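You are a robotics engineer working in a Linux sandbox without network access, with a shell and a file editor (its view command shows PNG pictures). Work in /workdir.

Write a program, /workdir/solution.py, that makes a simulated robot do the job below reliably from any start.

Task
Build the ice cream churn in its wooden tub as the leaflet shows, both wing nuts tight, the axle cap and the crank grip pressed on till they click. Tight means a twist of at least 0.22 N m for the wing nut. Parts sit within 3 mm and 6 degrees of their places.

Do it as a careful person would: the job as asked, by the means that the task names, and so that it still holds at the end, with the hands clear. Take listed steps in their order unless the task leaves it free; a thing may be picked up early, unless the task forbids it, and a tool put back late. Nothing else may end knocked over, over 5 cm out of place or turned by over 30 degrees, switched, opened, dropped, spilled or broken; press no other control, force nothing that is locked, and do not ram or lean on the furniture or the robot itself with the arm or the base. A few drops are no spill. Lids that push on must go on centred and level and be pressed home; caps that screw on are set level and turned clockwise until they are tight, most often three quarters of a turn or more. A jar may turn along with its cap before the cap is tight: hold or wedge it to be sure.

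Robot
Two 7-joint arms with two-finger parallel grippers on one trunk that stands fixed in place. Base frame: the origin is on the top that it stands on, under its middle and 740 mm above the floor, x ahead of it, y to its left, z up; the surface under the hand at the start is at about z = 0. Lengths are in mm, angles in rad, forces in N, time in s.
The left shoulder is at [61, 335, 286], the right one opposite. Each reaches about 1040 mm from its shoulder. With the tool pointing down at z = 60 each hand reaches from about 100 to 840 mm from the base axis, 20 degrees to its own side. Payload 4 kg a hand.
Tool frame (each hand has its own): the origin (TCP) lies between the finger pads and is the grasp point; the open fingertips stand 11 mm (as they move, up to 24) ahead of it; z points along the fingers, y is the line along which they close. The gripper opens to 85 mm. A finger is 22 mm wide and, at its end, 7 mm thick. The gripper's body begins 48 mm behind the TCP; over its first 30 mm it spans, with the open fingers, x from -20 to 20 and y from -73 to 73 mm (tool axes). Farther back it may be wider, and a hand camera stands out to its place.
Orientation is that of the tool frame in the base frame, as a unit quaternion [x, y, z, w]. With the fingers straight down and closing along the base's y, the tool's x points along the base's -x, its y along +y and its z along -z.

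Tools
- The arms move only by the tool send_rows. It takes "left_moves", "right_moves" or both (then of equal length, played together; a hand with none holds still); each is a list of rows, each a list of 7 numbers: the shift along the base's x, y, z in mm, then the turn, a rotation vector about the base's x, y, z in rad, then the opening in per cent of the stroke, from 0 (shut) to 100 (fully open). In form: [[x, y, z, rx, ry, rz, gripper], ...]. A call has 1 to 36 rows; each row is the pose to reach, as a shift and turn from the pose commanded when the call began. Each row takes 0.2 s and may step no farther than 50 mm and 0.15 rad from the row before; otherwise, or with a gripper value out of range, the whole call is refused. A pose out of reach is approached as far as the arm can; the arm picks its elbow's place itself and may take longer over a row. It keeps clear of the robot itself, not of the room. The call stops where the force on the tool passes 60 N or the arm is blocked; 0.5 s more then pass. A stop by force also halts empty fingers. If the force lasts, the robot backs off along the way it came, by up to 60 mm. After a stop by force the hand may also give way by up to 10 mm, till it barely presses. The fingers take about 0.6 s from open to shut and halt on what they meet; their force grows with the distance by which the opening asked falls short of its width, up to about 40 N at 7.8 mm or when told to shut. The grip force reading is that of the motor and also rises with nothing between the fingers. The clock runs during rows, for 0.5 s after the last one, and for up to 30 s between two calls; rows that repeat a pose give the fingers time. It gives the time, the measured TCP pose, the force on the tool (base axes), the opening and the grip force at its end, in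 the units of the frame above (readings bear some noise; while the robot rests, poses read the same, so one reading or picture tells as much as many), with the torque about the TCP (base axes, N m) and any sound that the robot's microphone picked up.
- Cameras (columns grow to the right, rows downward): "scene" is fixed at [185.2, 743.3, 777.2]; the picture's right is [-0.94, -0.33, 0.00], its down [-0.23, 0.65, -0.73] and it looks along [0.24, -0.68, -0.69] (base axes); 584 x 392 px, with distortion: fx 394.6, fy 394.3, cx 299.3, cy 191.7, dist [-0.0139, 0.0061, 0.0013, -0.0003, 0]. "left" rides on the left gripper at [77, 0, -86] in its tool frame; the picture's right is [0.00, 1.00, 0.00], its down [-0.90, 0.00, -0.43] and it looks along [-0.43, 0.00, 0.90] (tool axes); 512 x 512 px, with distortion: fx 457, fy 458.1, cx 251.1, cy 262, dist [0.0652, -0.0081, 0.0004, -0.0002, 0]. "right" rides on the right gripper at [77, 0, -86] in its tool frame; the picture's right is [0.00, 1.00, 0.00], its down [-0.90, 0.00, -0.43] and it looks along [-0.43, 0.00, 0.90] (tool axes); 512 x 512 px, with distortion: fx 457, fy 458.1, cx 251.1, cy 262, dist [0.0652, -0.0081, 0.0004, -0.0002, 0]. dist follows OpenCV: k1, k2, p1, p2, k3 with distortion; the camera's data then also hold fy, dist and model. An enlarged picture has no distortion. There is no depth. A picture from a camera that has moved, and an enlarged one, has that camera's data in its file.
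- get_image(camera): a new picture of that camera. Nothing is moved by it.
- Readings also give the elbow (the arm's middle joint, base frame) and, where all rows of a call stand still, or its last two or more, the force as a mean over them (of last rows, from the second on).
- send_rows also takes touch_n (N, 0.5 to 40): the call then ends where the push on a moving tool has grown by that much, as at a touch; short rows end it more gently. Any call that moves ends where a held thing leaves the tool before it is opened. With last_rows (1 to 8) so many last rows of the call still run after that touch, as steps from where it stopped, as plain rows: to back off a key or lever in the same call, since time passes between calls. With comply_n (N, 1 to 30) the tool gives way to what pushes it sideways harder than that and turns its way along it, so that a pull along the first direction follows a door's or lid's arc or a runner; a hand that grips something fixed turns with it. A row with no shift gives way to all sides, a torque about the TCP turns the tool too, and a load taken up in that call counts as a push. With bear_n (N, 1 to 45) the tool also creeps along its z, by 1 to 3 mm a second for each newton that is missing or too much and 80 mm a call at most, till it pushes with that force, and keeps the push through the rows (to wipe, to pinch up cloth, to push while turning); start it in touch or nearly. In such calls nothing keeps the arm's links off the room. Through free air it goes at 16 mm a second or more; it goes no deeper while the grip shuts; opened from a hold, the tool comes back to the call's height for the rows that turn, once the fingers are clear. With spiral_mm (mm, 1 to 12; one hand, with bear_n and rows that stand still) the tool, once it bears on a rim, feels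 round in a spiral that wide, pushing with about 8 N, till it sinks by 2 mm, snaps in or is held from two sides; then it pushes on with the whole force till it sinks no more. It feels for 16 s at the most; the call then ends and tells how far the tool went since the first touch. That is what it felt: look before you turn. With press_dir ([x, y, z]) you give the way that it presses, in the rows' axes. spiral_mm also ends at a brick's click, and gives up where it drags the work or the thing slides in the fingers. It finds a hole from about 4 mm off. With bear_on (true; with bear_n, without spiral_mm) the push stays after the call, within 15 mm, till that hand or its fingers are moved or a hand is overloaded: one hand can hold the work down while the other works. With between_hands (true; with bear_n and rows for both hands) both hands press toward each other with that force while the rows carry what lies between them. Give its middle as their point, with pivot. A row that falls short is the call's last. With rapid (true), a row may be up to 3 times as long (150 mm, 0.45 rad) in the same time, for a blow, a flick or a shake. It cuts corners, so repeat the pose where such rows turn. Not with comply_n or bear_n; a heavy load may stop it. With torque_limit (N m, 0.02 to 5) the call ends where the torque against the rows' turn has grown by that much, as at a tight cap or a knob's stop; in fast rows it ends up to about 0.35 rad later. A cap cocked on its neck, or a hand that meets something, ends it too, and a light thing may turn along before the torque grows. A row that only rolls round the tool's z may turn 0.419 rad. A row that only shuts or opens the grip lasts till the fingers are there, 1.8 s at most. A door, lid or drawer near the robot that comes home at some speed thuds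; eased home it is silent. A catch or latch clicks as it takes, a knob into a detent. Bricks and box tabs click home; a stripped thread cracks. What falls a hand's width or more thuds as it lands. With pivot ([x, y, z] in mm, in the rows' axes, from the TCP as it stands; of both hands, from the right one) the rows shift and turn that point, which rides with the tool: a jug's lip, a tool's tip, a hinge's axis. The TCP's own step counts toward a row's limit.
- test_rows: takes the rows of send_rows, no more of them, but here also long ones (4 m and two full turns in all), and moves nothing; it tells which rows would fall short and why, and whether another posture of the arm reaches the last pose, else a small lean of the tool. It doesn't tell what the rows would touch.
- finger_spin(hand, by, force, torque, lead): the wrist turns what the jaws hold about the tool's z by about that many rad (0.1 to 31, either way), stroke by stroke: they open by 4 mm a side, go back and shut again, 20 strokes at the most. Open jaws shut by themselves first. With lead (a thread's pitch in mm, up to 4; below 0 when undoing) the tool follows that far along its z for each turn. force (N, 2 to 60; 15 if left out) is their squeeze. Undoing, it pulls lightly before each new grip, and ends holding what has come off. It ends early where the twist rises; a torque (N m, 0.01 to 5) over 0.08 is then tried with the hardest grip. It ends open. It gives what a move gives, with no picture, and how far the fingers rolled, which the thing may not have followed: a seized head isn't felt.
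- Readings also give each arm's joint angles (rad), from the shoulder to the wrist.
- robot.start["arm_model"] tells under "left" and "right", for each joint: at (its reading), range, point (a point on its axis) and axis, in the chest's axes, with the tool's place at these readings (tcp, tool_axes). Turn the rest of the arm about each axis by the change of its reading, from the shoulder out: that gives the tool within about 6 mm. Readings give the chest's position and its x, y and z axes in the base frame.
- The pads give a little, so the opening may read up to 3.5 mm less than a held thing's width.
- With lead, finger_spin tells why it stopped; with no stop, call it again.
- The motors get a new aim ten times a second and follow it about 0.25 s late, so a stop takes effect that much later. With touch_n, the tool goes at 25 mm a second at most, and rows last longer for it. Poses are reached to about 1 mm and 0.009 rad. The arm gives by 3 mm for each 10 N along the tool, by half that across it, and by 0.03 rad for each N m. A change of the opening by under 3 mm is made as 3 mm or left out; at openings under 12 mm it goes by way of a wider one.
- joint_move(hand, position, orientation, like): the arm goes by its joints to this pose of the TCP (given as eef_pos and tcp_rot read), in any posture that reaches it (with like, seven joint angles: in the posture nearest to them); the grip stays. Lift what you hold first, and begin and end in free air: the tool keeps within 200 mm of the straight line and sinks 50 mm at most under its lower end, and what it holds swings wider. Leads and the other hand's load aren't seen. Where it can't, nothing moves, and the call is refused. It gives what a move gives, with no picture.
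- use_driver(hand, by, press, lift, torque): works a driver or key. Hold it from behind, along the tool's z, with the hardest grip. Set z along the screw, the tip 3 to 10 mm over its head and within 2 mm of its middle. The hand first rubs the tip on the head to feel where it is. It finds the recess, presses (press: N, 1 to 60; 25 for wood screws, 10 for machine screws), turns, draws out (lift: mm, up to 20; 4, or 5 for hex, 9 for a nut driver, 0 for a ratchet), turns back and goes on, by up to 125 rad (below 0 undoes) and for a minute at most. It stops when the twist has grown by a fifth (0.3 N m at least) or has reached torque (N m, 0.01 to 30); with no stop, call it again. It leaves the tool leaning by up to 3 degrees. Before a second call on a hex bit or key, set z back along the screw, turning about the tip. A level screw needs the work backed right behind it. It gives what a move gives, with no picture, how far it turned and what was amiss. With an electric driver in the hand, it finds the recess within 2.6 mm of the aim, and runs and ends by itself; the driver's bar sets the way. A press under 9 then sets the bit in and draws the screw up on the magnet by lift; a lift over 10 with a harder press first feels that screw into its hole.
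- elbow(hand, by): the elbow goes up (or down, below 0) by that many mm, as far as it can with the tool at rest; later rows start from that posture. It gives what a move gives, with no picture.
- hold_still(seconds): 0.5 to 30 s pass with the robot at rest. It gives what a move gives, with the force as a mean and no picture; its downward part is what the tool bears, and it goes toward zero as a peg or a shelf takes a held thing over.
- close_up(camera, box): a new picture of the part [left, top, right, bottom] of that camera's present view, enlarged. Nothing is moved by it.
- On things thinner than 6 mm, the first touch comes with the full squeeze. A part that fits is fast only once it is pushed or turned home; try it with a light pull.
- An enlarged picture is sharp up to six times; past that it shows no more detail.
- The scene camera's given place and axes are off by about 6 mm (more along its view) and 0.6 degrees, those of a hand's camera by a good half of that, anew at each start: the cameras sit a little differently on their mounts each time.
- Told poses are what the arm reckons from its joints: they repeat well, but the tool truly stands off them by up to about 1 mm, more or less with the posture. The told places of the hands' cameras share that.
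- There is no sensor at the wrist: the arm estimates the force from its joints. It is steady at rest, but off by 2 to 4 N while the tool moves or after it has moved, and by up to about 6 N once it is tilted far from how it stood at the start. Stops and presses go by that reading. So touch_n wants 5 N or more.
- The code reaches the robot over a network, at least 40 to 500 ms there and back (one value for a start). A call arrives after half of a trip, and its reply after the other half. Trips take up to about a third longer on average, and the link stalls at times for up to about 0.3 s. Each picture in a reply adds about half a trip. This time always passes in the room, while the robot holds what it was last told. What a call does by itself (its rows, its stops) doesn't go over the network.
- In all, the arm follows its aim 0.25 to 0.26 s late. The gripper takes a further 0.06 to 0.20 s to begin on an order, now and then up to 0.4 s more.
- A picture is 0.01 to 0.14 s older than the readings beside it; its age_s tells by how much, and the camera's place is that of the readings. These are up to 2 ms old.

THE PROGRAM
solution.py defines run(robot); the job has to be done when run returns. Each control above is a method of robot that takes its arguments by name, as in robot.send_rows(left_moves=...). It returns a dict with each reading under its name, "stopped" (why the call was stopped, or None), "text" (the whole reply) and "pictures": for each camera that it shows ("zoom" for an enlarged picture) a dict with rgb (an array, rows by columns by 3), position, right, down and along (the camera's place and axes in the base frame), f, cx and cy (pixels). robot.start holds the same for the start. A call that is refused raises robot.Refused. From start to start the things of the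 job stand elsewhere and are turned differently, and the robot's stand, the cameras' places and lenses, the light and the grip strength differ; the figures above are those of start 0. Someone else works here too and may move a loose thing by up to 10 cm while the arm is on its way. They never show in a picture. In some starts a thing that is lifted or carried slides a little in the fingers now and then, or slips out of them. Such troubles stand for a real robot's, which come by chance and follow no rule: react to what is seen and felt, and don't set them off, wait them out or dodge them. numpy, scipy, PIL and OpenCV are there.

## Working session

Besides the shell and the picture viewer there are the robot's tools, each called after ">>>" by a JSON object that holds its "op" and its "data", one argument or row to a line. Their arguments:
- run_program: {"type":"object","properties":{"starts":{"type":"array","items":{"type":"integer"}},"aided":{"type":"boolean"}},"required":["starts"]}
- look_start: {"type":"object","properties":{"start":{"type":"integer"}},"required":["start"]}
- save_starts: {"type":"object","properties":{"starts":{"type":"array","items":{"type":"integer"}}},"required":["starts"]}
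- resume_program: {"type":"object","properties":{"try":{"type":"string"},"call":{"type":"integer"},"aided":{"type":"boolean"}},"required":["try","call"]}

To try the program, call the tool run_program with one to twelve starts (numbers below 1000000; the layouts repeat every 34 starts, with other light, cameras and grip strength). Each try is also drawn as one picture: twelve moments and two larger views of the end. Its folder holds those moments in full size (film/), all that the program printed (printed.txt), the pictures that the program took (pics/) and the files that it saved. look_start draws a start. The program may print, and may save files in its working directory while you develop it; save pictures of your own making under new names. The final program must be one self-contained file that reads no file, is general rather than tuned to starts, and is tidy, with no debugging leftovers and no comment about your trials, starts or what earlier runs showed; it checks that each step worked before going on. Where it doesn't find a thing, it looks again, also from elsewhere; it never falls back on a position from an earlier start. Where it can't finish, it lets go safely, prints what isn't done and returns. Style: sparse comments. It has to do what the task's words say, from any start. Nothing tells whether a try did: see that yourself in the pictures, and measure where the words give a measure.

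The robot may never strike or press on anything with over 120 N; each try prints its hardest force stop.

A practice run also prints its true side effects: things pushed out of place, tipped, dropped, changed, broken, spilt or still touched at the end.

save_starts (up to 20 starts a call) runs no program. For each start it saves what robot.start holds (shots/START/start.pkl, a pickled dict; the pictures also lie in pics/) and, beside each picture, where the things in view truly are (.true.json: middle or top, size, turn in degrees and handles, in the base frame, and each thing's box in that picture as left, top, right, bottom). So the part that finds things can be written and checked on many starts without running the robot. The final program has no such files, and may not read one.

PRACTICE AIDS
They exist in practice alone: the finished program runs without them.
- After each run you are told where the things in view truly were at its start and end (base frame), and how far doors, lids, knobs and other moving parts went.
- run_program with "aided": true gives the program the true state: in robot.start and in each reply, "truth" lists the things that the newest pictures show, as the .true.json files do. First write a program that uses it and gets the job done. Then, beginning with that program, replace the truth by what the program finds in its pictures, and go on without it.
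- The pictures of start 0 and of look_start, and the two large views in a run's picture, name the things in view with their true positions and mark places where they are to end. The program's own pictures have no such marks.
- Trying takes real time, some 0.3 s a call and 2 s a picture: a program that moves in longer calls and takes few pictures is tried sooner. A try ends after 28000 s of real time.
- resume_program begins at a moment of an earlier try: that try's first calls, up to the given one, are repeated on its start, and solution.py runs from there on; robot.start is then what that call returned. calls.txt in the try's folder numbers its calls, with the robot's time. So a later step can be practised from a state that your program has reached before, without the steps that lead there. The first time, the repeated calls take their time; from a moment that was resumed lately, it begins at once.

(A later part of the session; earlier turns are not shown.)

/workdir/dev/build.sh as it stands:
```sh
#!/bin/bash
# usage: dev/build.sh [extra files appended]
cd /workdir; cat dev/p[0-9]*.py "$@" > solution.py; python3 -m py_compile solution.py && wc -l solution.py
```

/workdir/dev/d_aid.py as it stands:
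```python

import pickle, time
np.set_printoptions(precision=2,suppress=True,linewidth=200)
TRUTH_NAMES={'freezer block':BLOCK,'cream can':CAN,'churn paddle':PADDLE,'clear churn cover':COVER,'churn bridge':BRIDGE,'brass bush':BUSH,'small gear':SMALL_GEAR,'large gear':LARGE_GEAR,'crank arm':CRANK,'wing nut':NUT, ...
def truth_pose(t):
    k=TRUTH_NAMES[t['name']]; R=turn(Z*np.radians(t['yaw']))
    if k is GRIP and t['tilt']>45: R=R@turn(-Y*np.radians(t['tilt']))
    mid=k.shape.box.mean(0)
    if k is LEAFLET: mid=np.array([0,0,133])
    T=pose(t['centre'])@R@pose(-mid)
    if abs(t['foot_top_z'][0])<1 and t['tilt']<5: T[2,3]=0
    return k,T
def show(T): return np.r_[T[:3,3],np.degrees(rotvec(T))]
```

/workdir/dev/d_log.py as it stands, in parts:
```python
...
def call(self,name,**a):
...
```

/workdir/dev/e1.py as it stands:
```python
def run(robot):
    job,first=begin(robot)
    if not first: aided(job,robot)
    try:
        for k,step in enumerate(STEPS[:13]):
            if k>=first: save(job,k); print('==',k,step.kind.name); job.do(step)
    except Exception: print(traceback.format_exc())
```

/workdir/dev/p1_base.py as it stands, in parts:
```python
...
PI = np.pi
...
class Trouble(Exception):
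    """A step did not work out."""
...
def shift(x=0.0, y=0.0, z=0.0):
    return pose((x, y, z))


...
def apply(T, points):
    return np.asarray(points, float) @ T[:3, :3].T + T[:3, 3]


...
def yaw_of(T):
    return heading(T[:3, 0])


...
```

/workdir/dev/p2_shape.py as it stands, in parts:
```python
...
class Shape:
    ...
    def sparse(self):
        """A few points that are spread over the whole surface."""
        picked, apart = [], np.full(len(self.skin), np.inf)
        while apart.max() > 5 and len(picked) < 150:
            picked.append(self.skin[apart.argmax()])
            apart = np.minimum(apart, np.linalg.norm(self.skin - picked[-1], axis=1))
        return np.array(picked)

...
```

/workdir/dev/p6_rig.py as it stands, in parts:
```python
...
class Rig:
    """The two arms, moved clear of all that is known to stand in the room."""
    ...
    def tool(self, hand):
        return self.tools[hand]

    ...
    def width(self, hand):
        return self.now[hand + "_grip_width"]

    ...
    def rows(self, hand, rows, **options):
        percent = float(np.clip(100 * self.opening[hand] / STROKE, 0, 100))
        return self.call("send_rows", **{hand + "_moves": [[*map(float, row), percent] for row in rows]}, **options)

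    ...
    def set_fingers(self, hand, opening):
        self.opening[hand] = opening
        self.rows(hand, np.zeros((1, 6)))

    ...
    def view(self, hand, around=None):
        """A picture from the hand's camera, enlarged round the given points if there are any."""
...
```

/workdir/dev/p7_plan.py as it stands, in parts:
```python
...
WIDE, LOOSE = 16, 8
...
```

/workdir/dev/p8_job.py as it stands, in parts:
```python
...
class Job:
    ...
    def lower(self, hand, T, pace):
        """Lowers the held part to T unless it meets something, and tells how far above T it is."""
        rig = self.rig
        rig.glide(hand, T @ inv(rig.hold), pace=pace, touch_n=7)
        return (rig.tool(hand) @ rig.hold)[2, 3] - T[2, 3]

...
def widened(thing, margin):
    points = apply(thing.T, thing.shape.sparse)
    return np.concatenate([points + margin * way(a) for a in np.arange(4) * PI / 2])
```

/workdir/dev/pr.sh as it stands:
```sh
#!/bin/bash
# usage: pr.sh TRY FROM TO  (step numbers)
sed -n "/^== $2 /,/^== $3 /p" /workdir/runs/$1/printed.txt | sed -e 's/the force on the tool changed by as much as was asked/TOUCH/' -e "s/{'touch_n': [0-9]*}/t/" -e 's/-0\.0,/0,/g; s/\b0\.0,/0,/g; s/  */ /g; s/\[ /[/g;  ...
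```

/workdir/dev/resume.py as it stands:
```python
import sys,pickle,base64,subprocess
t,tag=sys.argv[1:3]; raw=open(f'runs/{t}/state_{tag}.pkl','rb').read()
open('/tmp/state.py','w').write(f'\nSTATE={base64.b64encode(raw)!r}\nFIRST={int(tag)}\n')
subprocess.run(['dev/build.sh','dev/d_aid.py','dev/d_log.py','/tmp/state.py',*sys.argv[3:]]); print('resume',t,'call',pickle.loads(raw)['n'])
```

```bash
cd /workdir; dev/pr.sh 014_start0 6 8 | grep -v " pick [lr]\| release"
```

```text
== 6 wing nut
 [1] pick wingnut d=[-0.01 0.07 -0.55 0. 0. 0.05] sc=0.33>0.38/236 at [411.97 230.13 -0.55 -0. 0. -135.76]
 [2] check_hold wingnut d=[0.05 -0.08 0.25 0.01 -0.09 -0.15] sc=0.27>0.34/233 at [412.45 230.5 35.25 0.08 -0.13 -135.29]
 [3] aim tub d=[0.91 -1.44 -0. -0. -0. -0.02] sc=0.39>0.61/55 at [345.89 -1. 0. -0. -0. -90.17]
 [4] pinpoint tub d=[-0.53 1.09 0. 0. -0. 0. ] sc=0.15>0.68/16 at [345.37 0.08 0. -0. -0. -90.17]
309 aim l [46.3,30.5,0.8,0.0] part=[345. -112.1 195.3] F=[0.5,-0.3,-1.5] w=37.6/39.5 
 [5] check_hold wingnut d=[0.02 -0.02 0. 0. -0.07 -0.1 ] sc=0.32>0.33/230 at [345.13 -112.05 195.34 0.07 -0.11 -55.7 ]
311 enter l [0,0.1,-7.3,-0.0] t part=[345.1 -111.9 187.4] F=[0.8,-0.4,-1.1] w=37.6/39.7 
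312 enter l [-0.1,0,-2.4,-0.0] part=[345. -111.9 185.6] F=[0.7,-0.5,-1.6] w=37.6/40.0 
314 enter l [0,0,-7.1,-0.0] t part=[345. -111.6 177.8] F=[1.2,0.4,-4.2] w=37.6/39.6 
315 screw l [0,0,-3.0,-0.0] t part=[345. -111.7 177.2] F=[0.6,0.4,2.1] w=37.6/39.9 M=[0.05,0.25,0.02] q=[0. -1.6] 
319 screw l [0,0,-0.6,-3.1] {'torque_limit': 0.3} part=[345. -111.9 176.6] F=[3.0,3.0,4.5] w=37.6/39.9 M=[-0.28,0.29,-0.09] q=[-0.9 1.1] 
321 screw l [0,0,0,0.0] part=[344.8 -112. 176.5] F=[2.4,1.1,0.6] w=48.0/0.0 M=[-0.32,0.37,-0.12] q=[-0.9 1.1] 
324 screw l [0,0,0,3.1] part=[344.5 -112.8 175.3] F=[-0.7,-0.1,-0.5] w=48.0/0.0 M=[-0.02,-0.13,0.07] q=[1.5 -0.9] 
 [6] screw wingnut d=[-0.13 0.3 0.31 0.12 -0.09 0.06] sc=0.25>0.33/234 at [344.44 -112.5 175.65 -0.22 -0.47 -55.45]
326 screw l [0,0,0,0.0] part=[345. -111.8 175.2] F=[-0.6,0,0.2] w=37.6/40.6 M=[-0.07,0,0.06] q=[1.5 -0.9] 
329 screw l [0,0,-0.6,-3.1] {'torque_limit': 0.3} part=[344.6 -112.1 174.7] F=[1.0,1.5,-0.4] w=37.6/40.2 M=[0.02,0.15,-0.08] q=[-0.9 1.1] 
330 screw l [0,0,0,0.0] part=[343.6 -112.7 173.9] F=[1.2,0,-0.1] w=48.0/0.0 M=[-0.02,0.3,-0.05] q=[-0.9 1.1] 
333 screw l [0,0,0,3.1] part=[345.9 -111.4 173.8] F=[0.2,0,1.2] w=48.0/0.0 M=[-0.03,0.14,-0.05] q=[1.5 -0.9] 
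 [7] screw wingnut d=[-0.43 -0.06 0.57 0.12 -0.16 0.54] sc=0.14>0.35/233 at [345.57 -111.51 174.42 -0.05 -0.52 -55.14]
336 screw l [0,0,0,0.0] part=[345.2 -111.7 174.5] F=[1.0,0,1.0] w=37.6/39.5 M=[0.01,0.45,-0.12] q=[1.5 -0.9] 
341 screw l [0,0,-0.6,-3.1] {'torque_limit': 0.3} part=[344.4 -112.1 174. ] F=[0.7,1.5,-1.1] w=37.6/39.7 M=[-0.19,0.13,-0.05] q=[-0.9 1.1] 
342 screw l [0,0,0,0.0] part=[344.5 -112.1 174.1] F=[1.2,0.5,-1.1] w=48.0/0.1 M=[-0.16,0.22,-0.07] q=[-0.9 1.1] 
345 screw l [0,0,0,3.1] part=[344.5 -112.2 174. ] F=[1.6,-1.0,0.0] w=48.0/0.1 M=[0.06,0.28,-0.07] q=[1.5 -0.9] 
 [8] screw wingnut d=[-0.19 -0.26 0.51 0.03 -0.1 -0.14] sc=0.17>0.35/234 at [344.43 -112.43 174.56 0.01 -0.47 -55.74]
347 screw l [0,0,0,0.0] part=[345. -111.8 174.1] F=[1.3,-1.3,0.5] w=37.6/39.3 M=[0.11,0.31,-0.16] q=[1.5 -0.9] 
351 screw l [0,0,-0.6,-3.1] {'torque_limit': 0.3} part=[344.9 -111.8 173.8] F=[1.8,-0.6,-2.1] w=37.6/40.3 M=[-0.05,0.42,-0.02] q=[-0.4 0.6] stopped in row 10 (left hand): the torque grew by the amount
352 screw l [0,0,0,-0.0] part=[344.9 -111.8 173.8] F=[1.7,-0.8,-2.3] w=37.6/39.7 M=[0.06,0.48,-0.05] q=[-0.4 0.7] 
353 screw l [0,0,0,-0.0] part=[345.1 -111.8 173.8] F=[1.2,-0.9,-2.3] w=37.6/39.7 M=[0.09,0.12,0.22] q=[-0.4 0.7] 
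355 screw l [0,0,0,-0.0] part=[345. -111.8 173.8] F=[1.5,-0.7,-2.0] w=37.6/39.5 M=[-0.02,0.27,0.06] q=[-0.4 0.8] 
356 screw l [0,0,0,-0.0] part=[345. -111.8 173.8] F=[2.4,-1.0,-2.0] w=37.6/39.7 M=[-0.07,0.41,0.23] q=[-0.4 0.8] 
357 screw l [0,0,0,-0.0] part=[345. -111.8 173.8] F=[2.9,-0.6,-2.4] w=37.6/40.4 M=[-0.23,0.64,0.11] q=[-0.4 0.8] 
358 screw l [0,0,0,-0.0] part=[345. -111.8 173.8] F=[3.1,-1.0,-2.9] w=37.6/39.3 M=[0.03,0.49,0.02] q=[-0.4 0.9] 
360 screw l [0,0,0,-0.0] part=[344.9 -111.8 173.8] F=[3.1,-1.2,-2.5] w=37.6/40.0 M=[-0.11,0.68,0.05] q=[-0.4 0.9] 
361 screw l [0,0,0,-0.0] part=[344.9 -111.8 173.8] F=[2.7,-1.5,-1.6] w=37.6/40.3 M=[0.1,0.44,-0.05] q=[-0.5 0.9] 
== 7 wing nut
 [9] pick wingnut d=[-0.08 -0.02 -0.64 -0. 0. 0.05] sc=0.30>0.37/236 at [550.74 -16.82 -0.64 -0. 0. -40.74]
 [10] check_hold wingnut d=[0.21 0.02 1.3 0.01 -0.25 -0.25] sc=0.07>0.33/234 at [550.61 -16.69 33.3 -0.12 -0.17 -40.4 ]
 [11] aim tub d=[-1.03 -0.3 -0. 0. -0. 0.33] sc=0.50>0.53/158 at [344.34 -0.22 0. -0. -0. -89.84]
 [12] pinpoint tub d=[0.71 0.35 0. 0. -0. -0. ] sc=0.33>0.64/16 at [345.05 0.14 0. -0. -0. -89.84]
393 aim l [34.0,42.6,0.1,0.0] part=[345.2 112.3 194.2] F=[0.5,1.4,0.1] w=37.6/39.9 
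 [13] check_hold wingnut d=[0.04 0. 0.03 0.01 -0.05 -0.17] sc=0.32>0.33/233 at [345.32 112.36 194.17 0.01 0.14 -38.32]
394 enter l [-0.6,-0.2,-6.2,0.0] t part=[344.9 112. 188.1] F=[0.5,1.0,1.0] w=37.6/39.6 
396 enter l [-0.3,0.2,-3.1,0.0] part=[344.2 111.5 184.8] F=[-0.1,0.6,0.0] w=37.6/40.2 
398 enter l [0.7,0.5,-6.3,0.0] t part=[344.9 112.5 178.4] F=[1.4,1.7,-0.3] w=37.6/39.5 
399 screw l [0,0,-3.0,0.0] t part=[344.6 112.3 176.9] F=[0.3,0.4,1.7] w=37.6/39.4 M=[0.06,0.52,0.01] q=[0.1 -1.5] 
403 screw l [0,0,-0.6,-3.1] {'torque_limit': 0.3} part=[345. 112.2 176.1] F=[-0.2,1.9,1.1] w=37.6/39.8 M=[0.18,0.33,0.05] q=[-1.4 0.8] 
405 screw l [0,0,0,0.0] part=[345. 112.1 176.1] F=[1.5,-0.6,-1.6] w=48.0/0.1 M=[0.18,0.31,0.01] q=[-1.4 0.8] 
408 screw l [0,0,0,3.1] part=[344.6 112.1 175.6] F=[1.3,-1.1,-0.1] w=48.0/0.0 M=[0.18,0.31,-0.07] q=[0.9 -1.2] 
 [14] screw wingnut d=[-0.34 -0.08 0.48 -0.09 -0.24 -0.49] sc=0.16>0.34/233 at [344.4 112.1 176.05 0.05 -0.15 -38.42]
409 screw l [0,0,0,0.0] part=[344.7 112.6 175.5] F=[1.6,-1.1,0.6] w=37.6/39.6 M=[0.17,0.43,-0.07] q=[0.9 -1.2] 
413 screw l [0,0,-0.6,-3.1] {'torque_limit': 0.3} part=[344.7 112. 174.9] F=[-0.8,-1.7,0.1] w=37.6/40.4 M=[0.19,0.04,-0.22] q=[-1.2 1. ] 
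414 screw l [0,0,0,0.0] part=[344.7 112. 174.9] F=[0.1,-1.7,-0.2] w=48.0/0.1 M=[0.16,0.05,-0.24] q=[-1.2 1. ] 
417 screw l [0,0,0,3.1] part=[345.1 111.4 174.4] F=[-1.2,1.0,-0.4] w=48.0/0.0 M=[-0.08,0.06,0.01] q=[1.2 -1. ] 
 [15] screw wingnut d=[-0.3 -0.06 0.45 0.09 -0.12 -0.85] sc=0.18>0.33/234 at [344.87 111.36 174.82 -0.07 -0.33 -38.6 ]
420 screw l [0,0,0,0.0] part=[345. 112.3 174.9] F=[-1.4,0.9,-0.2] w=37.6/39.9 M=[0.04,0.12,-0.01] q=[1.2 -1. ] 
423 screw l [0,0,-0.6,-3.1] {'torque_limit': 0.3} part=[344.9 112.1 174.4] F=[-0.8,-0.4,-0.6] w=37.6/39.1 M=[-0.03,0.32,0.07] q=[-1. 1.2] 
424 screw l [0,0,0,0.0] part=[344.7 112.1 174.3] F=[0.7,0.6,-0.7] w=48.0/0.1 M=[-0.09,0.3,0.03] q=[-1. 1.2] 
427 screw l [0,0,0,3.1] part=[344.2 111.3 173.8] F=[1.9,0.1,-1.2] w=48.0/0.0 M=[0.01,0.52,0.07] q=[1.4 -0.9] 
 [16] screw wingnut d=[-0.2 -0.02 0.38 0.02 -0.06 -0.57] sc=0.21>0.35/234 at [344.1 111.26 174.15 -0.08 -0.13 -38.4 ]
429 screw l [0,0,0,0.0] part=[345.2 112.7 174.8] F=[1.8,-0.5,-1.4] w=37.6/39.8 M=[0.1,0.36,-0.07] q=[1.4 -0.9] 
432 screw l [0,0,-0.6,-3.1] {'torque_limit': 0.3} part=[344.6 111.7 174.1] F=[1.5,1.8,2.8] w=37.6/39.9 M=[-0.24,0.6,-0.09] q=[-0.8 1.3] 
434 screw l [0,0,0,0.0] part=[344.7 111.7 174. ] F=[2.9,0.8,-0.2] w=48.0/0.0 M=[-0.26,0.56,-0.13] q=[-0.8 1.3] 
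437 screw l [0,0,0,3.1] part=[344.7 111.7 173.2] F=[-0.8,0.2,-0.3] w=48.0/0.0 M=[-0.01,-0.11,-0.02] q=[1.6 -0.7] 
 [17] screw wingnut d=[0.01 0.03 0.3 0.06 -0.14 -1.2 ] sc=0.29>0.33/233 at [344.79 111.71 173.47 0.05 -0.36 -38.96]
439 screw l [0,0,0,0.0] part=[344.7 111.9 173.4] F=[-0.8,0.1,0.0] w=37.6/39.5 M=[-0.01,-0.11,-0.02] q=[1.6 -0.7] 
442 screw l [0,0,-0.6,-3.1] {'torque_limit': 0.3} part=[345.2 112.2 172.9] F=[0.9,-0.4,0.1] w=37.6/39.7 M=[0.41,0.43,0.03] q=[-0.3 1.5] 
443 screw l [0,0,0,0.0] part=[345. 111.8 173. ] F=[1.2,-2.5,-0.7] w=48.0/0.0 M=[0.25,0.37,-0.03] q=[-0.3 1.5] 
446 screw l [0,0,0,3.1] part=[344.7 112.4 172.6] F=[1.3,0.9,-0.5] w=48.0/0.0 M=[-0.14,0.44,0.12] q=[1.7 -0.6] 
 [18] screw wingnut d=[0.12 -0.38 0.44 0.12 -0.05 -0.96] sc=0.20>0.34/232 at [344.91 111.92 173.02 0.13 -0.25 -38.84]
448 screw l [0,0,0,0.0] part=[345. 112.3 172.6] F=[0.9,1.0,0.6] w=37.6/39.8 M=[-0.12,0.23,0.04] q=[1.7 -0.6] 
451 screw l [0,0,-0.6,-3.1] {'torque_limit': 0.3} part=[344.9 112.1 172.3] F=[-1.7,-1.2,0.4] w=37.6/39.5 M=[-0.01,-0.08,-0.1] q=[-0.3 1.5] 
452 screw l [0,0,0,0.0] part=[344.9 112.1 172.3] F=[-0.6,-1.1,0.1] w=48.0/0.0 M=[0.03,-0.04,-0.1] q=[-0.3 1.5] 
456 screw l [0,0,0,3.1] part=[345.3 112.6 172.4] F=[0.7,0.1,-0.1] w=48.0/0.1 M=[-0.22,0.18,0.06] q=[1.7 -0.6] 
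 [19] screw wingnut d=[-0.36 -0.45 0.7 0.1 -0.09 -0.8 ] sc=0.07>0.34/234 at [345.04 112.07 173.07 0.16 -0.31 -38.59]
458 screw l [0,0,0,0.0] part=[345.3 112.6 172.4] F=[0.7,-0.6,0.0] w=37.6/39.2 M=[0.11,0.25,-0.08] q=[1.7 -0.6] 
462 screw l [0,0,-0.6,-3.1] {'torque_limit': 0.3} part=[344.5 111.6 171.8] F=[1.6,0.3,-1.9] w=37.6/39.7 M=[-0.07,0.58,0.2] q=[-0.3 1.5] 
464 screw l [0,0,0,0.0] part=[344.5 111.6 171.8] F=[1.8,0.4,-2.2] w=48.0/0.0 M=[-0.09,0.52,0.17] q=[-0.3 1.5] 
467 screw l [0,0,0,3.1] part=[345.5 111.8 171.9] F=[0,-0.8,-0.7] w=48.0/0.0 M=[-0.02,0.01,-0.02] q=[1.7 -0.6] 
 [20] screw wingnut d=[-0.58 0.16 0.46 -0.03 -0.09 -0.91] sc=0.12>0.35/234 at [344.94 111.93 172.34 -0.05 -0.41 -38.56]
469 screw l [0,0,0,0.0] part=[344.8 112.3 171.9] F=[0.1,-0.8,-0.9] w=37.6/40.0 M=[0.03,0.01,0.02] q=[1.7 -0.6] 
472 screw l [0,0,-0.6,-3.1] {'torque_limit': 0.3} part=[345. 112. 171.2] F=[-0.8,-2.6,-0.1] w=37.6/39.0 M=[0.15,0.17,0.05] q=[-0.3 1.5] 
473 screw l [0,0,0,0.0] part=[345. 112. 171.2] F=[0.3,-2.0,-0.1] w=48.0/0.1 M=[0.17,0.2,0.08] q=[-0.3 1.5] 
476 screw l [0,0,0,3.1] part=[344.7 111.9 171.3] F=[1.0,0,-0.3] w=48.0/0.1 M=[-0.08,0.53,-0.07] q=[1.7 -0.6] 
 [21] screw wingnut d=[0.18 -0.15 0.4 -0.09 -0.13 -0.96] sc=0.24>0.33/234 at [344.99 111.82 171.67 -0.03 0.03 -38.73]
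478 screw l [0,0,0,0.0] part=[345.1 112.3 171.3] F=[1.2,0.3,0.4] w=37.6/39.5 M=[-0.05,0.4,-0.03] q=[1.7 -0.6] 
482 screw l [0,0,-0.6,-3.1] {'torque_limit': 0.3} part=[345.1 112.1 170.8] F=[0.2,0.9,0.5] w=37.6/40.1 M=[-0.31,0.3,-0.05] q=[-0.3 1.5] 
484 screw l [0,0,0,0.0] part=[345.1 112.1 170.7] F=[0.9,0.6,0.4] w=48.0/0.0 M=[-0.28,0.33,-0.02] q=[-0.3 1.5] 
487 screw l [0,0,0,3.1] part=[344.8 112.4 170.6] F=[0.2,-1.3,-0.8] w=48.0/0.1 M=[0.09,0.11,-0.02] q=[1.7 -0.6] 
 [22] screw wingnut d=[-0.23 0.07 0.39 -0.23 -0.03 -0.8 ] sc=0.18>0.32/234 at [344.68 112.48 170.96 0.03 -0.32 -38.8 ]
489 screw l [0,0,0,0.0] part=[345.3 112.4 170.4] F=[0.3,-1.2,0.1] w=37.6/39.8 M=[0.09,0.27,-0.04] q=[1.7 -0.6] 
493 screw l [0,0,-0.6,-3.1] {'torque_limit': 0.3} part=[345.1 112.1 169.9] F=[0,-0.6,-1.0] w=37.6/39.8 M=[-0.01,0.25,0.02] q=[-0.3 1.5] 
494 screw l [0,0,0,0.0] part=[345.2 112.1 169.9] F=[0.9,-0.3,-1.1] w=48.0/0.1 M=[-0.05,0.23,0.1] q=[-0.3 1.5] 
497 screw l [0,0,0,3.1] part=[344.9 112.1 170.3] F=[2.2,0.5,-0.1] w=48.0/0.0 M=[-0.21,0.56,-0.06] q=[1.7 -0.6] 
 [23] screw wingnut d=[0.06 0.17 0.24 -0.23 0.01 -0.6 ] sc=0.33>0.34/234 at [345.08 112.24 170.52 -0.12 -0.13 -38.49]
499 screw l [0,0,0,0.0] part=[344.8 112.1 170.1] F=[2.1,0.5,-0.1] w=37.6/39.2 M=[-0.23,0.53,-0.15] q=[1.7 -0.6] 
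505 screw l [0,0,-0.6,-3.1] {'torque_limit': 0.3} part=[345.2 112.7 169.5] F=[0.2,1.0,-1.8] w=37.6/39.7 M=[-0.09,0.22,-0.12] q=[-0.2 1.4] stopped in row 12 (left hand): the torque grew by the amount a
506 screw l [0,0,0,-0.0] part=[345.3 112.6 169.5] F=[0.5,0.3,-1.1] w=37.6/38.8 M=[-0.1,0.18,0.06] q=[-0.2 1.4] 
507 screw l [0,0,0,-0.0] part=[345.3 112.6 169.5] F=[1.5,-0.3,-0.8] w=37.6/39.2 M=[0.02,0.36,0.03] q=[-0.2 1.5] 
508 screw l [0,0,0,-0.0] part=[345.3 112.5 169.5] F=[1.7,-1.0,-0.1] w=37.6/39.3 M=[0.16,0.42,0.05] q=[-0.2 1.5] 
510 screw l [0,0,0,-0.0] part=[345.3 112.5 169.4] F=[2.1,-1.5,-0.7] w=37.6/39.1 M=[0.13,0.47,0.04] q=[-0.2 1.5] 
511 screw l [0,0,0,-0.0] part=[345.3 112.5 169.4] F=[1.9,-1.2,-1.1] w=37.6/39.9 M=[0.17,0.42,0.15] q=[-0.2 1.6] 
512 screw l [0,0,0,-0.0] part=[345.3 112.6 169.4] F=[2.5,-0.9,-1.5] w=37.6/39.4 M=[0.12,0.58,0.02] q=[-0.2 1.6] 
514 screw l [0,0,0,-0.0] part=[345.3 112.5 169.4] F=[1.8,-1.0,-2.0] w=37.6/39.4 M=[0.05,0.43,0.09] q=[-0.2 1.6] 
515 screw l [0,0,0,-0.0] part=[345.3 112.5 169.4] F=[2.3,-0.5,-2.4] w=37.6/39.7 M=[0.01,0.65,0.11] q=[-0.2 1.7] 
== 8 bush
```

```bash
cd /workdir; dev/pr.sh 014_start0 8 12 170 | grep -v " pick [lr]\| release"
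```

```text
== 8 bush
 [24] pick bush d=[0.26 0.51 0.35 -0. 0. -0.13] sc=0.29>0.74/176 at [310.83 238.25 0.35 -0. 0. 67.87]
 [25] check_hold bush d=[0.12 0.06 0.59 -0.05 -0.6 -0.02] sc=0.27>0.56/178 at [310.26 238.17 34.71 -0.44 -0.35 67.93]
 [26] aim tub d=[0.47 -0.06 0. -0. 0. -0.71] sc=0.83>0.81/112 at [345.52 0.08 0. -0. -0. -90.55]
 [27] pinpoint paddle d=[-0.94 1.14 0. 0. 0. 6.16] sc=0.21>0.61/29 at [344.32 -0.34 17. 0. 0. -84.23]
 [28] pinpoint bridge d=[-0.08 1.98 -0. -0. -0. 0. ] sc=0.05>0.48/19 at [345. 0.63 160. 0. -0. -90.77]
551 aim r [-48.1,29.1,0.9,-0.0] part=[344.6 -0. 200.6] F=[1.4,-1.4,-0.4] w=24.8/39.9 
 [29] check_hold bush d=[0.03 0.01 -0.01 -0.06 -0.32 -0.02] sc=0.52>0.54/178 at [344.63 -0. 200.62 -0.11 -0.31 59.93]
552 enter r [-0.1,-0.3,-7.6,-0.0] t part=[344. -0.8 192.7] F=[0.5,-0.1,0.2] w=24.8/40.2 
553 enter r [0.5,0.4,-2.7,-0.0] part=[344.5 0.9 190.4] F=[0.9,-0.2,0.2] w=24.8/39.8 
555 enter r [-0.3,-1.3,-6.9,0.0] t part=[344.2 -1.3 182.8] F=[1.0,0.1,0.0] w=24.8/39.1 
556 enter r [0.7,1.9,-7.8,-0.0] t part=[345.4 0.7 175.2] F=[0.2,-1.3,0.0] w=24.8/39.9 
557 enter r [-0.2,-0.1,-3.2,-0.0] part=[344.9 1. 172.1] F=[0.8,-0.9,-0.4] w=24.8/39.8 
559 enter r [0.2,-0.1,-6.6,0.0] t part=[344.8 1.3 165.5] F=[1.5,-1.0,-0.1] w=24.8/39.7 
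560 insert r [0,0,-7.0,0.0] t part=[345.1 1.1 159.7] F=[0.7,-1.7,2.1] w=24.8/39.9 
== 9 small gear
 [30] pick smallgear d=[0.1 0.16 -0.53 0. 0. 0.02] sc=0.47>0.64/277 at [160.15 88.4 -0.53 -0. 0. -150.24]
 [31] check_hold smallgear d=[-0.07 0.08 -0.14 0.02 0.05 0.08] sc=0.57>0.63/263 at [159.92 88.03 35.04 0.21 -0.33 -150.32]
 [32] aim tub d=[-1.01 -0.98 -0. 0. 0. -1.76] sc=0.68>0.73/108 at [344.51 -0.9 0. -0. -0. -92.31]
 [33] pinpoint paddle d=[1.23 -0.36 0. 0. -0. -5.69] sc=0.30>0.74/28 at [344.53 -1.64 17. 0. 0. -91.67]
592 aim r [20.1,-53.0,-0.7,-0.1] part=[344.8 -1.9 199.6] F=[2.0,-0.8,0.6] w=40.0/39.6 
 [34] check_hold smallgear d=[-0.01 0.01 0.13 0.02 -0.32 0. ] sc=0.52>0.54/264 at [344.88 -2.01 199.51 -0.41 -0.01 178.23]
594 enter r [-0.2,0.4,-6.5,0.0] t part=[344.4 -1.5 192.6] F=[1.3,-1.2,1.5] w=40.0/39.9 
595 enter r [0,0.1,-2.6,0.0] part=[344.4 -1.5 189.7] F=[1.0,-0.9,0.6] w=40.0/40.2 
597 enter r [0.3,-0.2,-6.2,-0.0] t part=[344.7 -1.4 184.3] F=[0.8,-1.7,0.4] w=40.0/39.9 
598 insert r [0,0,-7.8,-0.0] t part=[344.9 -1.4 177.8] F=[0.7,-2.3,3.2] w=40.0/39.9 
== 10 large gear
 [36] check_hold largegear d=[0.1 -0.05 0.83 0.02 -0.13 0.12] sc=0.26>0.45/345 at [124.82 -125.35 33.68 -0.16 -0.18 82.87]
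 [37] aim tub d=[0.67 1.1 -0. -0. 0. -0.94] sc=0.53>0.65/81 at [345.19 0.21 0. -0. -0. -93.25]
 [38] pinpoint bridge d=[3.09 -0.6 -0. 0. 0. 0. ] sc=0.08>0.78/32 at [347.79 0.18 160. 0. -0. -93.47]
629 aim l [-52.1,2.6,0.6,-0.0] part=[344.8 -47.6 222.8] F=[1.6,-0.9,-0.5] w=18.0/40.1 
 [39] check_hold largegear d=[-0. 0. 0.04 -0. -0.05 0.05] sc=0.42>0.42/345 at [344.76 -47.64 222.73 -0.34 0.09 87.11]
630 enter l [0.2,-0.3,-6.7,-0.0] t part=[345.5 -48.4 216.5] F=[1.5,-1.4,-0.1] w=18.0/40.3 
631 enter l [-0.7,0.8,-3.5,0.0] part=[343.9 -47.7 212.9] F=[1.7,-0.9,0.2] w=18.0/39.9 
633 enter l [0.9,0.1,-6.4,0.0] t part=[344.9 -47.3 206.6] F=[1.6,-1.1,-0.5] w=18.0/39.9 
634 enter l [0,-0.6,-13.6,-0.0] t part=[345.3 -48.2 192.8] F=[2.0,0.6,-1.0] w=18.0/39.9 
636 enter l [-0.4,0.4,-2.8,-0.0] part=[345. -47.2 190.1] F=[2.0,-0.8,-1.0] w=18.0/40.2 
637 enter l [-0.2,-0.6,-6.6,0.0] t part=[344.8 -48. 186.1] F=[1.0,-0.4,4.1] w=18.0/39.9 
638 enter l [-0.1,0.6,3.9,0.0] part=[344.7 -47.2 187.4] F=[1.2,-1.5,-1.8] w=18.0/39.9 
640 enter l [0.1,-0.7,-3.9,-0.0] t part=[345.1 -48.2 186.3] F=[0.9,-1.1,3.2] w=18.0/39.8 
641 enter l [-0.3,0.3,3.7,-0.1] part=[345.1 -48.2 186.8] F=[1.1,-0.9,-1.3] w=18.0/40.0 
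642 enter l [-0.2,0.5,-3.3,0.0] t part=[344.9 -47.9 186.4] F=[1.8,-2.3,3.2] w=18.0/39.7 
644 enter l [0.1,0.2,3.6,0.1] part=[344.4 -47.1 187.6] F=[-0.1,0.9,-3.1] w=18.0/39.8 
645 enter l [0.3,-0.6,-4.1,0.0] t part=[344.4 -47.5 183.2] F=[0.1,0.3,-2.1] w=18.0/40.0 
646 insert l [0,0,-6.7,0.0] t part=[344.7 -47.8 177. ] F=[0.9,0.6,-1.2] w=18.0/40.5 
== 11 crank
 [40] pick crank d=[-0.18 0.01 0. -0. 0. -0.02] sc=0.73>0.84/293 at [670.22 -228.09 0. -0. -0. -89.53]
 [41] check_hold crank d=[0.11 0.08 0.51 0.02 -0.35 -0.42] sc=0.59>0.83/234 at [670.78 -227.64 34.18 -0.04 -0.31 -89.2 ]
 [42] aim tub d=[0.86 -0.37 0. -0. -0. 0.52] sc=0.74>0.73/86 at [346.04 -0.16 0. -0. -0. -92.73]
 [43] pinpoint largegear d=[-1.01 0.83 0. 0. -0. -0.61] sc=0.27>0.65/63 at [345.02 -47.38 178. 0. -0. -88.51]
682 aim r [-0.8,54.8,0,-0.0] part=[345.8 -47.5 222. ] F=[0.2,-1.1,-0.6] w=36.0/39.6 
 [44] check_hold crank d=[0.02 0.01 0.02 0.03 -0.01 0.03] sc=0.79>0.80/234 at [345.94 -47.41 221.96 -0.29 -0.04 -88.44]
683 enter r [0.2,-0.8,-6.0,-0.0] t part=[346.1 -48.7 216.5] F=[0.8,-0.1,-0.1] w=36.0/39.8 
684 enter r [0,0.5,-3.5,0.0] part=[346.4 -48.4 213.2] F=[0.8,-0.4,0.3] w=36.0/39.5 
686 enter r [-0.1,0.3,-6.7,-0.0] t part=[346.2 -48.1 206.2] F=[0.5,-0.4,0.1] w=36.0/39.8 
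688 enter r [-1.1,0.7,-4.2,-0.0] part=[345.1 -46.5 202.1] F=[1.5,-0.9,0.3] w=36.0/39.7 
690 enter r [-0.3,-0.8,-6.6,-0.0] t part=[344.9 -47.4 199.3] F=[0.8,0.5,0.1] w=36.0/39.6 stopped in row 5 (right hand): TOUCH 
691 enter r [0.2,0,2.7,0.0] part=[345.1 -47. 202.3] F=[1.1,-0.3,-0.9] w=36.0/39.9 
693 enter r [-0.1,-0.4,-6.8,-0.0] t part=[345.6 -47.2 199. ] F=[0.8,-0.8,-0.5] w=36.0/39.7 stopped in row 5 (right hand): TOUCH 
694 enter r [-0.5,0.5,3.0,-0.0] part=[344.4 -46.7 202.4] F=[1.0,-1.3,-1.3] w=36.0/39.3 
696 enter r [0.4,-0.1,-6.9,0.0] t part=[345.1 -47. 197.8] F=[0,-0.2,5.1] w=36.0/39.6 
697 enter r [-0.1,-1.1,4.2,-0.0] part=[344.9 -48.2 199.7] F=[1.0,-0.9,-1.6] w=36.0/39.4 
698 enter r [0.1,0.1,-4.2,-0.0] t part=[344.8 -48.2 195.1] F=[0.8,-1.4,-0.8] w=36.0/39.6 
699 insert r [0,0,-4.6,-0.0] t part=[345.1 -47.5 192.5] F=[0.8,-1.1,2.4] w=36.0/40.0 
== 12 axle cap
```

```bash
cd /workdir
cat > dev/e3.py <<'E'
def screw(self, hand, step):
    rig, nut = self.rig, self.rig.held
    here = rig.tool(hand) @ rig.hold
    self.lower(hand, shift(z=-3) @ here, 1)
    Rig.call=_call
    def still(n=1):
        out=[]
        for k in range(n):
            r=rig.call('hold_still',seconds=1.0); out.append(r[hand+'_ft_torque'][2])
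        return out
    for stroke in range(24):
        r=rig.rows(hand, np.linspace(0, (0, 0, -0.625, 0, 0, -PI), 13)[1:], torque_limit=0.55)
        print(stroke,(rig.tool(hand)@rig.hold)[2,3].round(1),round(yaw_of(rig.tool(hand)),3),r[hand+'_ft_torque'][2],still(2),r['stopped'],r.get('heard'))
        if r["stopped"]: break
        rig.set_fingers(hand, 48)
        rig.rows(hand, np.linspace(0, (0, 0, 0, 0, 0, PI), 9)[1:])
        rig.set_fingers(hand, 0)
    print(r['text']); print(rig.now['text'])
    rig.view(hand,apply(rig.tool(hand) @ rig.hold, nut.shape.sparse))
    for k in range(25):
        r=rig.rows(hand, [(0, 0, 0, 0, 0, -0.06)] * 3)
        print(k,round(yaw_of(rig.tool(hand)),3),r[hand+'_ft_torque'][2],still(1),rig.now[hand+'_wrist_force'],rig.width(hand),r['stopped'],r.get('heard'),rig.tool(hand)[:3,3])
        if k%6==5: rig.view(hand,apply(rig.tool(hand) @ rig.hold, widened(nut,10)*0+nut.shape.sparse[0]) if 0 else None)
    raise Trouble('end')
Job.screw=screw
E
python3 dev/resume.py 012_start0 6 dev/e3.py dev/e1.py
```

```text
1388 solution.py
resume 012_start0 call 139
```

>>> {"op": "resume_program", "data": {
  "try": "012_start0",
  "call": 139,
  "aided": true
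}}

```text
start 0: the program ran to its end; ended at 553 s after 151 calls; force stops 0; side effects: ic nut0 is still touched; picture: runs/015_start0/film.png
truly, at the start (base frame, mm): freezer block middle [344.0, 179.0, 66.0], turned -44.0 degrees; freezer block middle [521.0, 70.0, 66.0], turned 139.0 degrees; cream can middle [574.0, 232.0, 64.0], turned 108.0 degrees; churn paddle middle [353.0, -324.0, 86.0], turned 41.0 degrees; clear churn cover middle [497.0, 381.0, 11.0], turned -126.0 degrees; churn bridge middle [397.0, -189.0, 26.0], turned -164.0 degrees; brass bush middle [310.0, 238.0, 9.0], turned 68.0 degrees; small gear middle [160.0, 89.0, 5.0], turned -150.0 degrees; large gear middle [124.0, -125.0, 11.0], turned 83.0 degrees; crank arm middle [670.0, -255.0, 15.0], turned -89.0 degrees; wing nut middle [412.0, 230.0, 9.0], turned -136.0 degrees; wing nut middle [551.0, -16.0, 9.0], turned 139.0 degrees; axle cap middle [165.0, -213.0, 8.0], turned -150.0 degrees; wooden crank grip middle [259.0, -310.0, 12.0], turned -33.0 degrees; churn tub middle [345.0, 0.0, 90.0], turned -90.0 degrees; leaflet middle [749.0, 36.0, 133.0], turned -90.0 degrees
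truly, at the end (base frame, mm): freezer block middle [412.0, 0.0, 78.0], turned -90.0 degrees; freezer block middle [280.0, -1.0, 78.0], turned 90.0 degrees; cream can middle [345.0, -1.0, 76.0], turned 104.0 degrees; churn paddle middle [345.0, 0.0, 102.0], turned 90.0 degrees; clear churn cover middle [345.0, -1.0, 145.0], turned 165.0 degrees; churn bridge middle [345.0, 0.0, 186.0], turned -90.0 degrees; brass bush middle [310.0, 238.0, 9.0], turned 68.0 degrees; small gear middle [160.0, 89.0, 5.0], turned -150.0 degrees; large gear middle [124.0, -125.0, 11.0], turned 83.0 degrees; crank arm middle [670.0, -255.0, 15.0], turned -89.0 degrees; wing nut middle [345.0, -112.0, 179.0], turned -71.0 degrees; wing nut middle [551.0, -16.0, 9.0], turned 139.0 degrees; axle cap middle [165.0, -213.0, 8.0], turned -150.0 degrees; wooden crank grip middle [255.0, -316.0, 12.0], turned -111.0 degrees; churn tub middle [345.0, 0.0, 90.0], turned -90.0 degrees; leaflet middle [749.0, 36.0, 133.0], turned -90.0 degrees
]
0 0.122 -0.1 [-0.11] [0.9, -1.4, -0.1] 36.4 None None [ 345.8 -111.8  196.2]
1 0.054 -0.27 [-0.27] [1.1, -0.8, -0.9] 35.6 None None [ 345.5 -111.9  196.2]
2 -0.002 -0.13 [-0.04] [0.1, -1.9, -1.2] 14.8 None None [ 345.4 -112.   196.5]
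3 -0.058 -0.07 [-0.08] [0.1, -1.4, -1.4] 14.8 None None [ 345.4 -111.9  196.5]
4 -0.118 -0.1 [-0.13] [-0.4, 0.1, -1.1] 14.8 None None [ 345.4 -111.9  196.4]
5 -0.176 -0.01 [-0.03] [-1.0, 0.2, -0.7] 14.8 None None [ 345.4 -111.9  196.4]
6 -0.239 0.05 [0.04] [-0.2, 0.3, -0.2] 14.8 None None [ 345.4 -112.   196.4]
7 -0.297 0.09 [0.09] [0.2, -0.2, 0.2] 14.8 None None [ 345.3 -112.   196.4]
8 -0.358 -0.01 [-0.01] [1.4, -0.6, -0.4] 14.8 None None [ 345.3 -112.   196.4]
9 -0.421 -0.04 [-0.03] [1.6, -0.3, -1.1] 14.8 None None [ 345.3 -112.   196.4]
10 -0.481 0.09 [0.03] [-0.7, -0.5, -0.7] 14.8 None None [ 345.4 -112.   196.4]
11 -0.537 0.2 [0.19] [1.1, 0.2, -0.6] 14.8 None None [ 345.4 -112.1  196.4]
12 -0.597 0.07 [-0.01] [1.7, -0.1, -1.3] 14.8 None None [ 345.4 -112.1  196.4]
13 -0.656 0.07 [0.02] [-0.8, -0.4, -1.4] 14.8 None None [ 345.4 -112.1  196.4]
14 -0.719 0.28 [0.19] [-1.5, -1.1, -1.0] 14.8 None None [ 345.4 -112.2  196.4]
15 -0.775 0.1 [0.1] [0.9, -1.1, -0.5] 14.8 None None [ 345.5 -112.2  196.4]
16 -0.832 0.22 [0.19] [0.1, -0.5, -0.2] 15.2 None None [ 345.4 -112.3  196.3]
17 -0.889 0.34 [0.33] [0.1, -0.7, 0.2] 15.2 None None [ 345.4 -112.3  196.3]
18 -0.953 0.08 [0.04] [-1.9, -1.6, -0.1] 15.2 None None [ 345.4 -112.6  196.3]
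19 -1.011 0.21 [0.11] [-2.5, -2.2, 0.7] 15.6 None None [ 345.2 -112.3  196.3]
20 -1.075 0.12 [0.07] [-3.0, -2.5, 0.3] 15.6 None None [ 345.4 -112.5  196.3]
21 -1.134 0.31 [0.19] [-3.6, -2.2, 0.2] 15.9 None None [ 345.1 -112.2  196.2]
22 -1.194 0.12 [-0.03] [-4.2, -2.2, -0.4] 15.9 None None [ 345.3 -112.5  196.1]
23 -1.257 -0.17 [-0.25] [-3.2, -2.5, -0.1] 15.9 None None [ 345.2 -112.2  196.1]
24 -1.32 -0.13 [-0.21] [-0.4, -0.2, 0.9] 15.9 None None [ 345.2 -112.2  196.1]
Traceback (most recent call last):
  File "solution.py", line 1387, in run
    if k>=first: save(job,k); print('==',k,step.kind.name); job.do(step)
                                                            ~~~~~~^^^^^^
  File "solution.py", line 1253, in do
    self.insert(plan.hand, step, spin)
    ~~~~~~~~~~~^^^^^^^^^^^^^^^^^^^^^^^
  File "solution.py", line 1210, in insert
    return self.screw(hand, step)
           ~~~~~~~~~~^^^^^^^^^^^^
  File "solution.py", line 1380, in screw
    raise Trouble('end')
<run_path>.Trouble: end
```

```bash
cd /workdir; sed -n '/screw l/,$p' runs/015_start0/printed.txt | grep -v "^right\|^chest\|^truth" | cut -c1-220 | head -70
```

```text
316 screw l [0.0, 0.0, -3.0, 0.0] {'touch_n': 7} part=[ 345.  -111.7  177. ] F=[0.5, -0.9, 2.9] w=37.6/39.5 M=[0.13, 0.17, -0.02] q=[ 0.  -1.6]  
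0 176.4 -2.549 0.15 [0.15, 0.15] None None
1 175.4 -2.549 0.04 [0.05, 0.05] None None
2 173.9 -2.547 0.02 [0.04, 0.04] None None
3 173.2 -2.551 0.06 [0.04, 0.04] None None
4 172.9 -2.549 0.1 [0.05, 0.04] None None
5 172.1 -2.547 0.19 [0.14, 0.14] None None
6 171.1 -2.551 -0.04 [-0.05, -0.05] None None
7 171.0 -2.551 -0.05 [-0.05, -0.05] None None
8 170.0 -2.551 0.01 [0.0, 0.0] None None
9 169.4 -2.549 -0.21 [-0.22, -0.22] None None
10 169.2 -2.545 -0.08 [-0.07, -0.06] None None
11 168.1 -2.549 0.06 [0.07, 0.06] None None
12 167.5 0.17 -0.14 [-0.05, -0.01] stopped in row 3 (left hand): the torque grew by the amount asked; the commanded pose is now the measured one None
time: 472.3
left_eef_pos: [344.7, -111.9, 195.9]
left_tcp_rot: [0.996, 0.085, -0.002, -0.002]
left_wrist_force: [-0.5, -1.3, 0.2]
left_ft_torque: [0.31, 0.5, -0.14]
left_grip_width: 36.9
left_grip_force: 35.3
left_joint angles: [1.573, 0.813, 1.129, 1.407, -0.735, 1.381, -0.602]
left_elbow: [69.0, 19.9, 570.9]
left joints allow a turn about the tool's z of: [4.887, -2.618]
stopped in row 3 (left hand): the torque grew by the amount asked; the commanded pose is now the measured one
time: 475.7
left_eef_pos: [344.8, -111.9, 195.9]
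left_tcp_rot: [0.996, 0.088, -0.002, -0.002]
left_wrist_force: [-1.5, -1.3, 0.2]
left_mean force: [-1.51, -1.27, 0.32]
left_ft_torque: [0.28, 0.44, -0.01]
left_grip_width: 36.9
left_grip_force: 35.1
left_joint angles: [1.574, 0.815, 1.133, 1.407, -0.735, 1.381, -0.606]
left_elbow: [68.0, 19.9, 569.9]
0 0.122 -0.1 [-0.11] [0.9, -1.4, -0.1] 36.4 None None [ 345.8 -111.8  196.2]
1 0.054 -0.27 [-0.27] [1.1, -0.8, -0.9] 35.6 None None [ 345.5 -111.9  196.2]
2 -0.002 -0.13 [-0.04] [0.1, -1.9, -1.2] 14.8 None None [ 345.4 -112.   196.5]
3 -0.058 -0.07 [-0.08] [0.1, -1.4, -1.4] 14.8 None None [ 345.4 -111.9  196.5]
4 -0.118 -0.1 [-0.13] [-0.4, 0.1, -1.1] 14.8 None None [ 345.4 -111.9  196.4]
5 -0.176 -0.01 [-0.03] [-1.0, 0.2, -0.7] 14.8 None None [ 345.4 -111.9  196.4]
6 -0.239 0.05 [0.04] [-0.2, 0.3, -0.2] 14.8 None None [ 345.4 -112.   196.4]
7 -0.297 0.09 [0.09] [0.2, -0.2, 0.2] 14.8 None None [ 345.3 -112.   196.4]
8 -0.358 -0.01 [-0.01] [1.4, -0.6, -0.4] 14.8 None None [ 345.3 -112.   196.4]
9 -0.421 -0.04 [-0.03] [1.6, -0.3, -1.1] 14.8 None None [ 345.3 -112.   196.4]
10 -0.481 0.09 [0.03] [-0.7, -0.5, -0.7] 14.8 None None [ 345.4 -112.   196.4]
11 -0.537 0.2 [0.19] [1.1, 0.2, -0.6] 14.8 None None [ 345.4 -112.1  196.4]
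12 -0.597 0.07 [-0.01] [1.7, -0.1, -1.3] 14.8 None None [ 345.4 -112.1  196.4]
13 -0.656 0.07 [0.02] [-0.8, -0.4, -1.4] 14.8 None None [ 345.4 -112.1  196.4]
14 -0.719 0.28 [0.19] [-1.5, -1.1, -1.0] 14.8 None None [ 345.4 -112.2  196.4]
15 -0.775 0.1 [0.1] [0.9, -1.1, -0.5] 14.8 None None [ 345.5 -112.2  196.4]
16 -0.832 0.22 [0.19] [0.1, -0.5, -0.2] 15.2 None None [ 345.4 -112.3  196.3]
17 -0.889 0.34 [0.33] [0.1, -0.7, 0.2] 15.2 None None [ 345.4 -112.3  196.3]
18 -0.953 0.08 [0.04] [-1.9, -1.6, -0.1] 15.2 None None [ 345.4 -112.6  196.3]
19 -1.011 0.21 [0.11] [-2.5, -2.2, 0.7] 15.6 None None [ 345.2 -112.3  196.3]
20 -1.075 0.12 [0.07] [-3.0, -2.5, 0.3] 15.6 None None [ 345.4 -112.5  196.3]
21 -1.134 0.31 [0.19] [-3.6, -2.2, 0.2] 15.9 None None [ 345.1 -112.2  196.2]
22 -1.194 0.12 [-0.03] [-4.2, -2.2, -0.4] 15.9 None None [ 345.3 -112.5  196.1]
23 -1.257 -0.17 [-0.25] [-3.2, -2.5, -0.1] 15.9 None None [ 345.2 -112.2  196.1]
24 -1.32 -0.13 [-0.21] [-0.4, -0.2, 0.9] 15.9 None None [ 345.2 -112.2  196.1]
Traceback (most recent call last):
  File "solution.py", line 1387, in run
    if k>=first: save(job,k); print('==',k,step.kind.name); job.do(step)
                                                            ~~~~~~^^^^^^
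  File "solution.py", line 1253, in do
    self.insert(plan.hand, step, spin)
    ~~~~~~~~~~~^^^^^^^^^^^^^^^^^^^^^^^
  File "solution.py", line 1210, in insert
    return self.screw(hand, step)
           ~~~~~~~~~~^^^^^^^^^^^^
```

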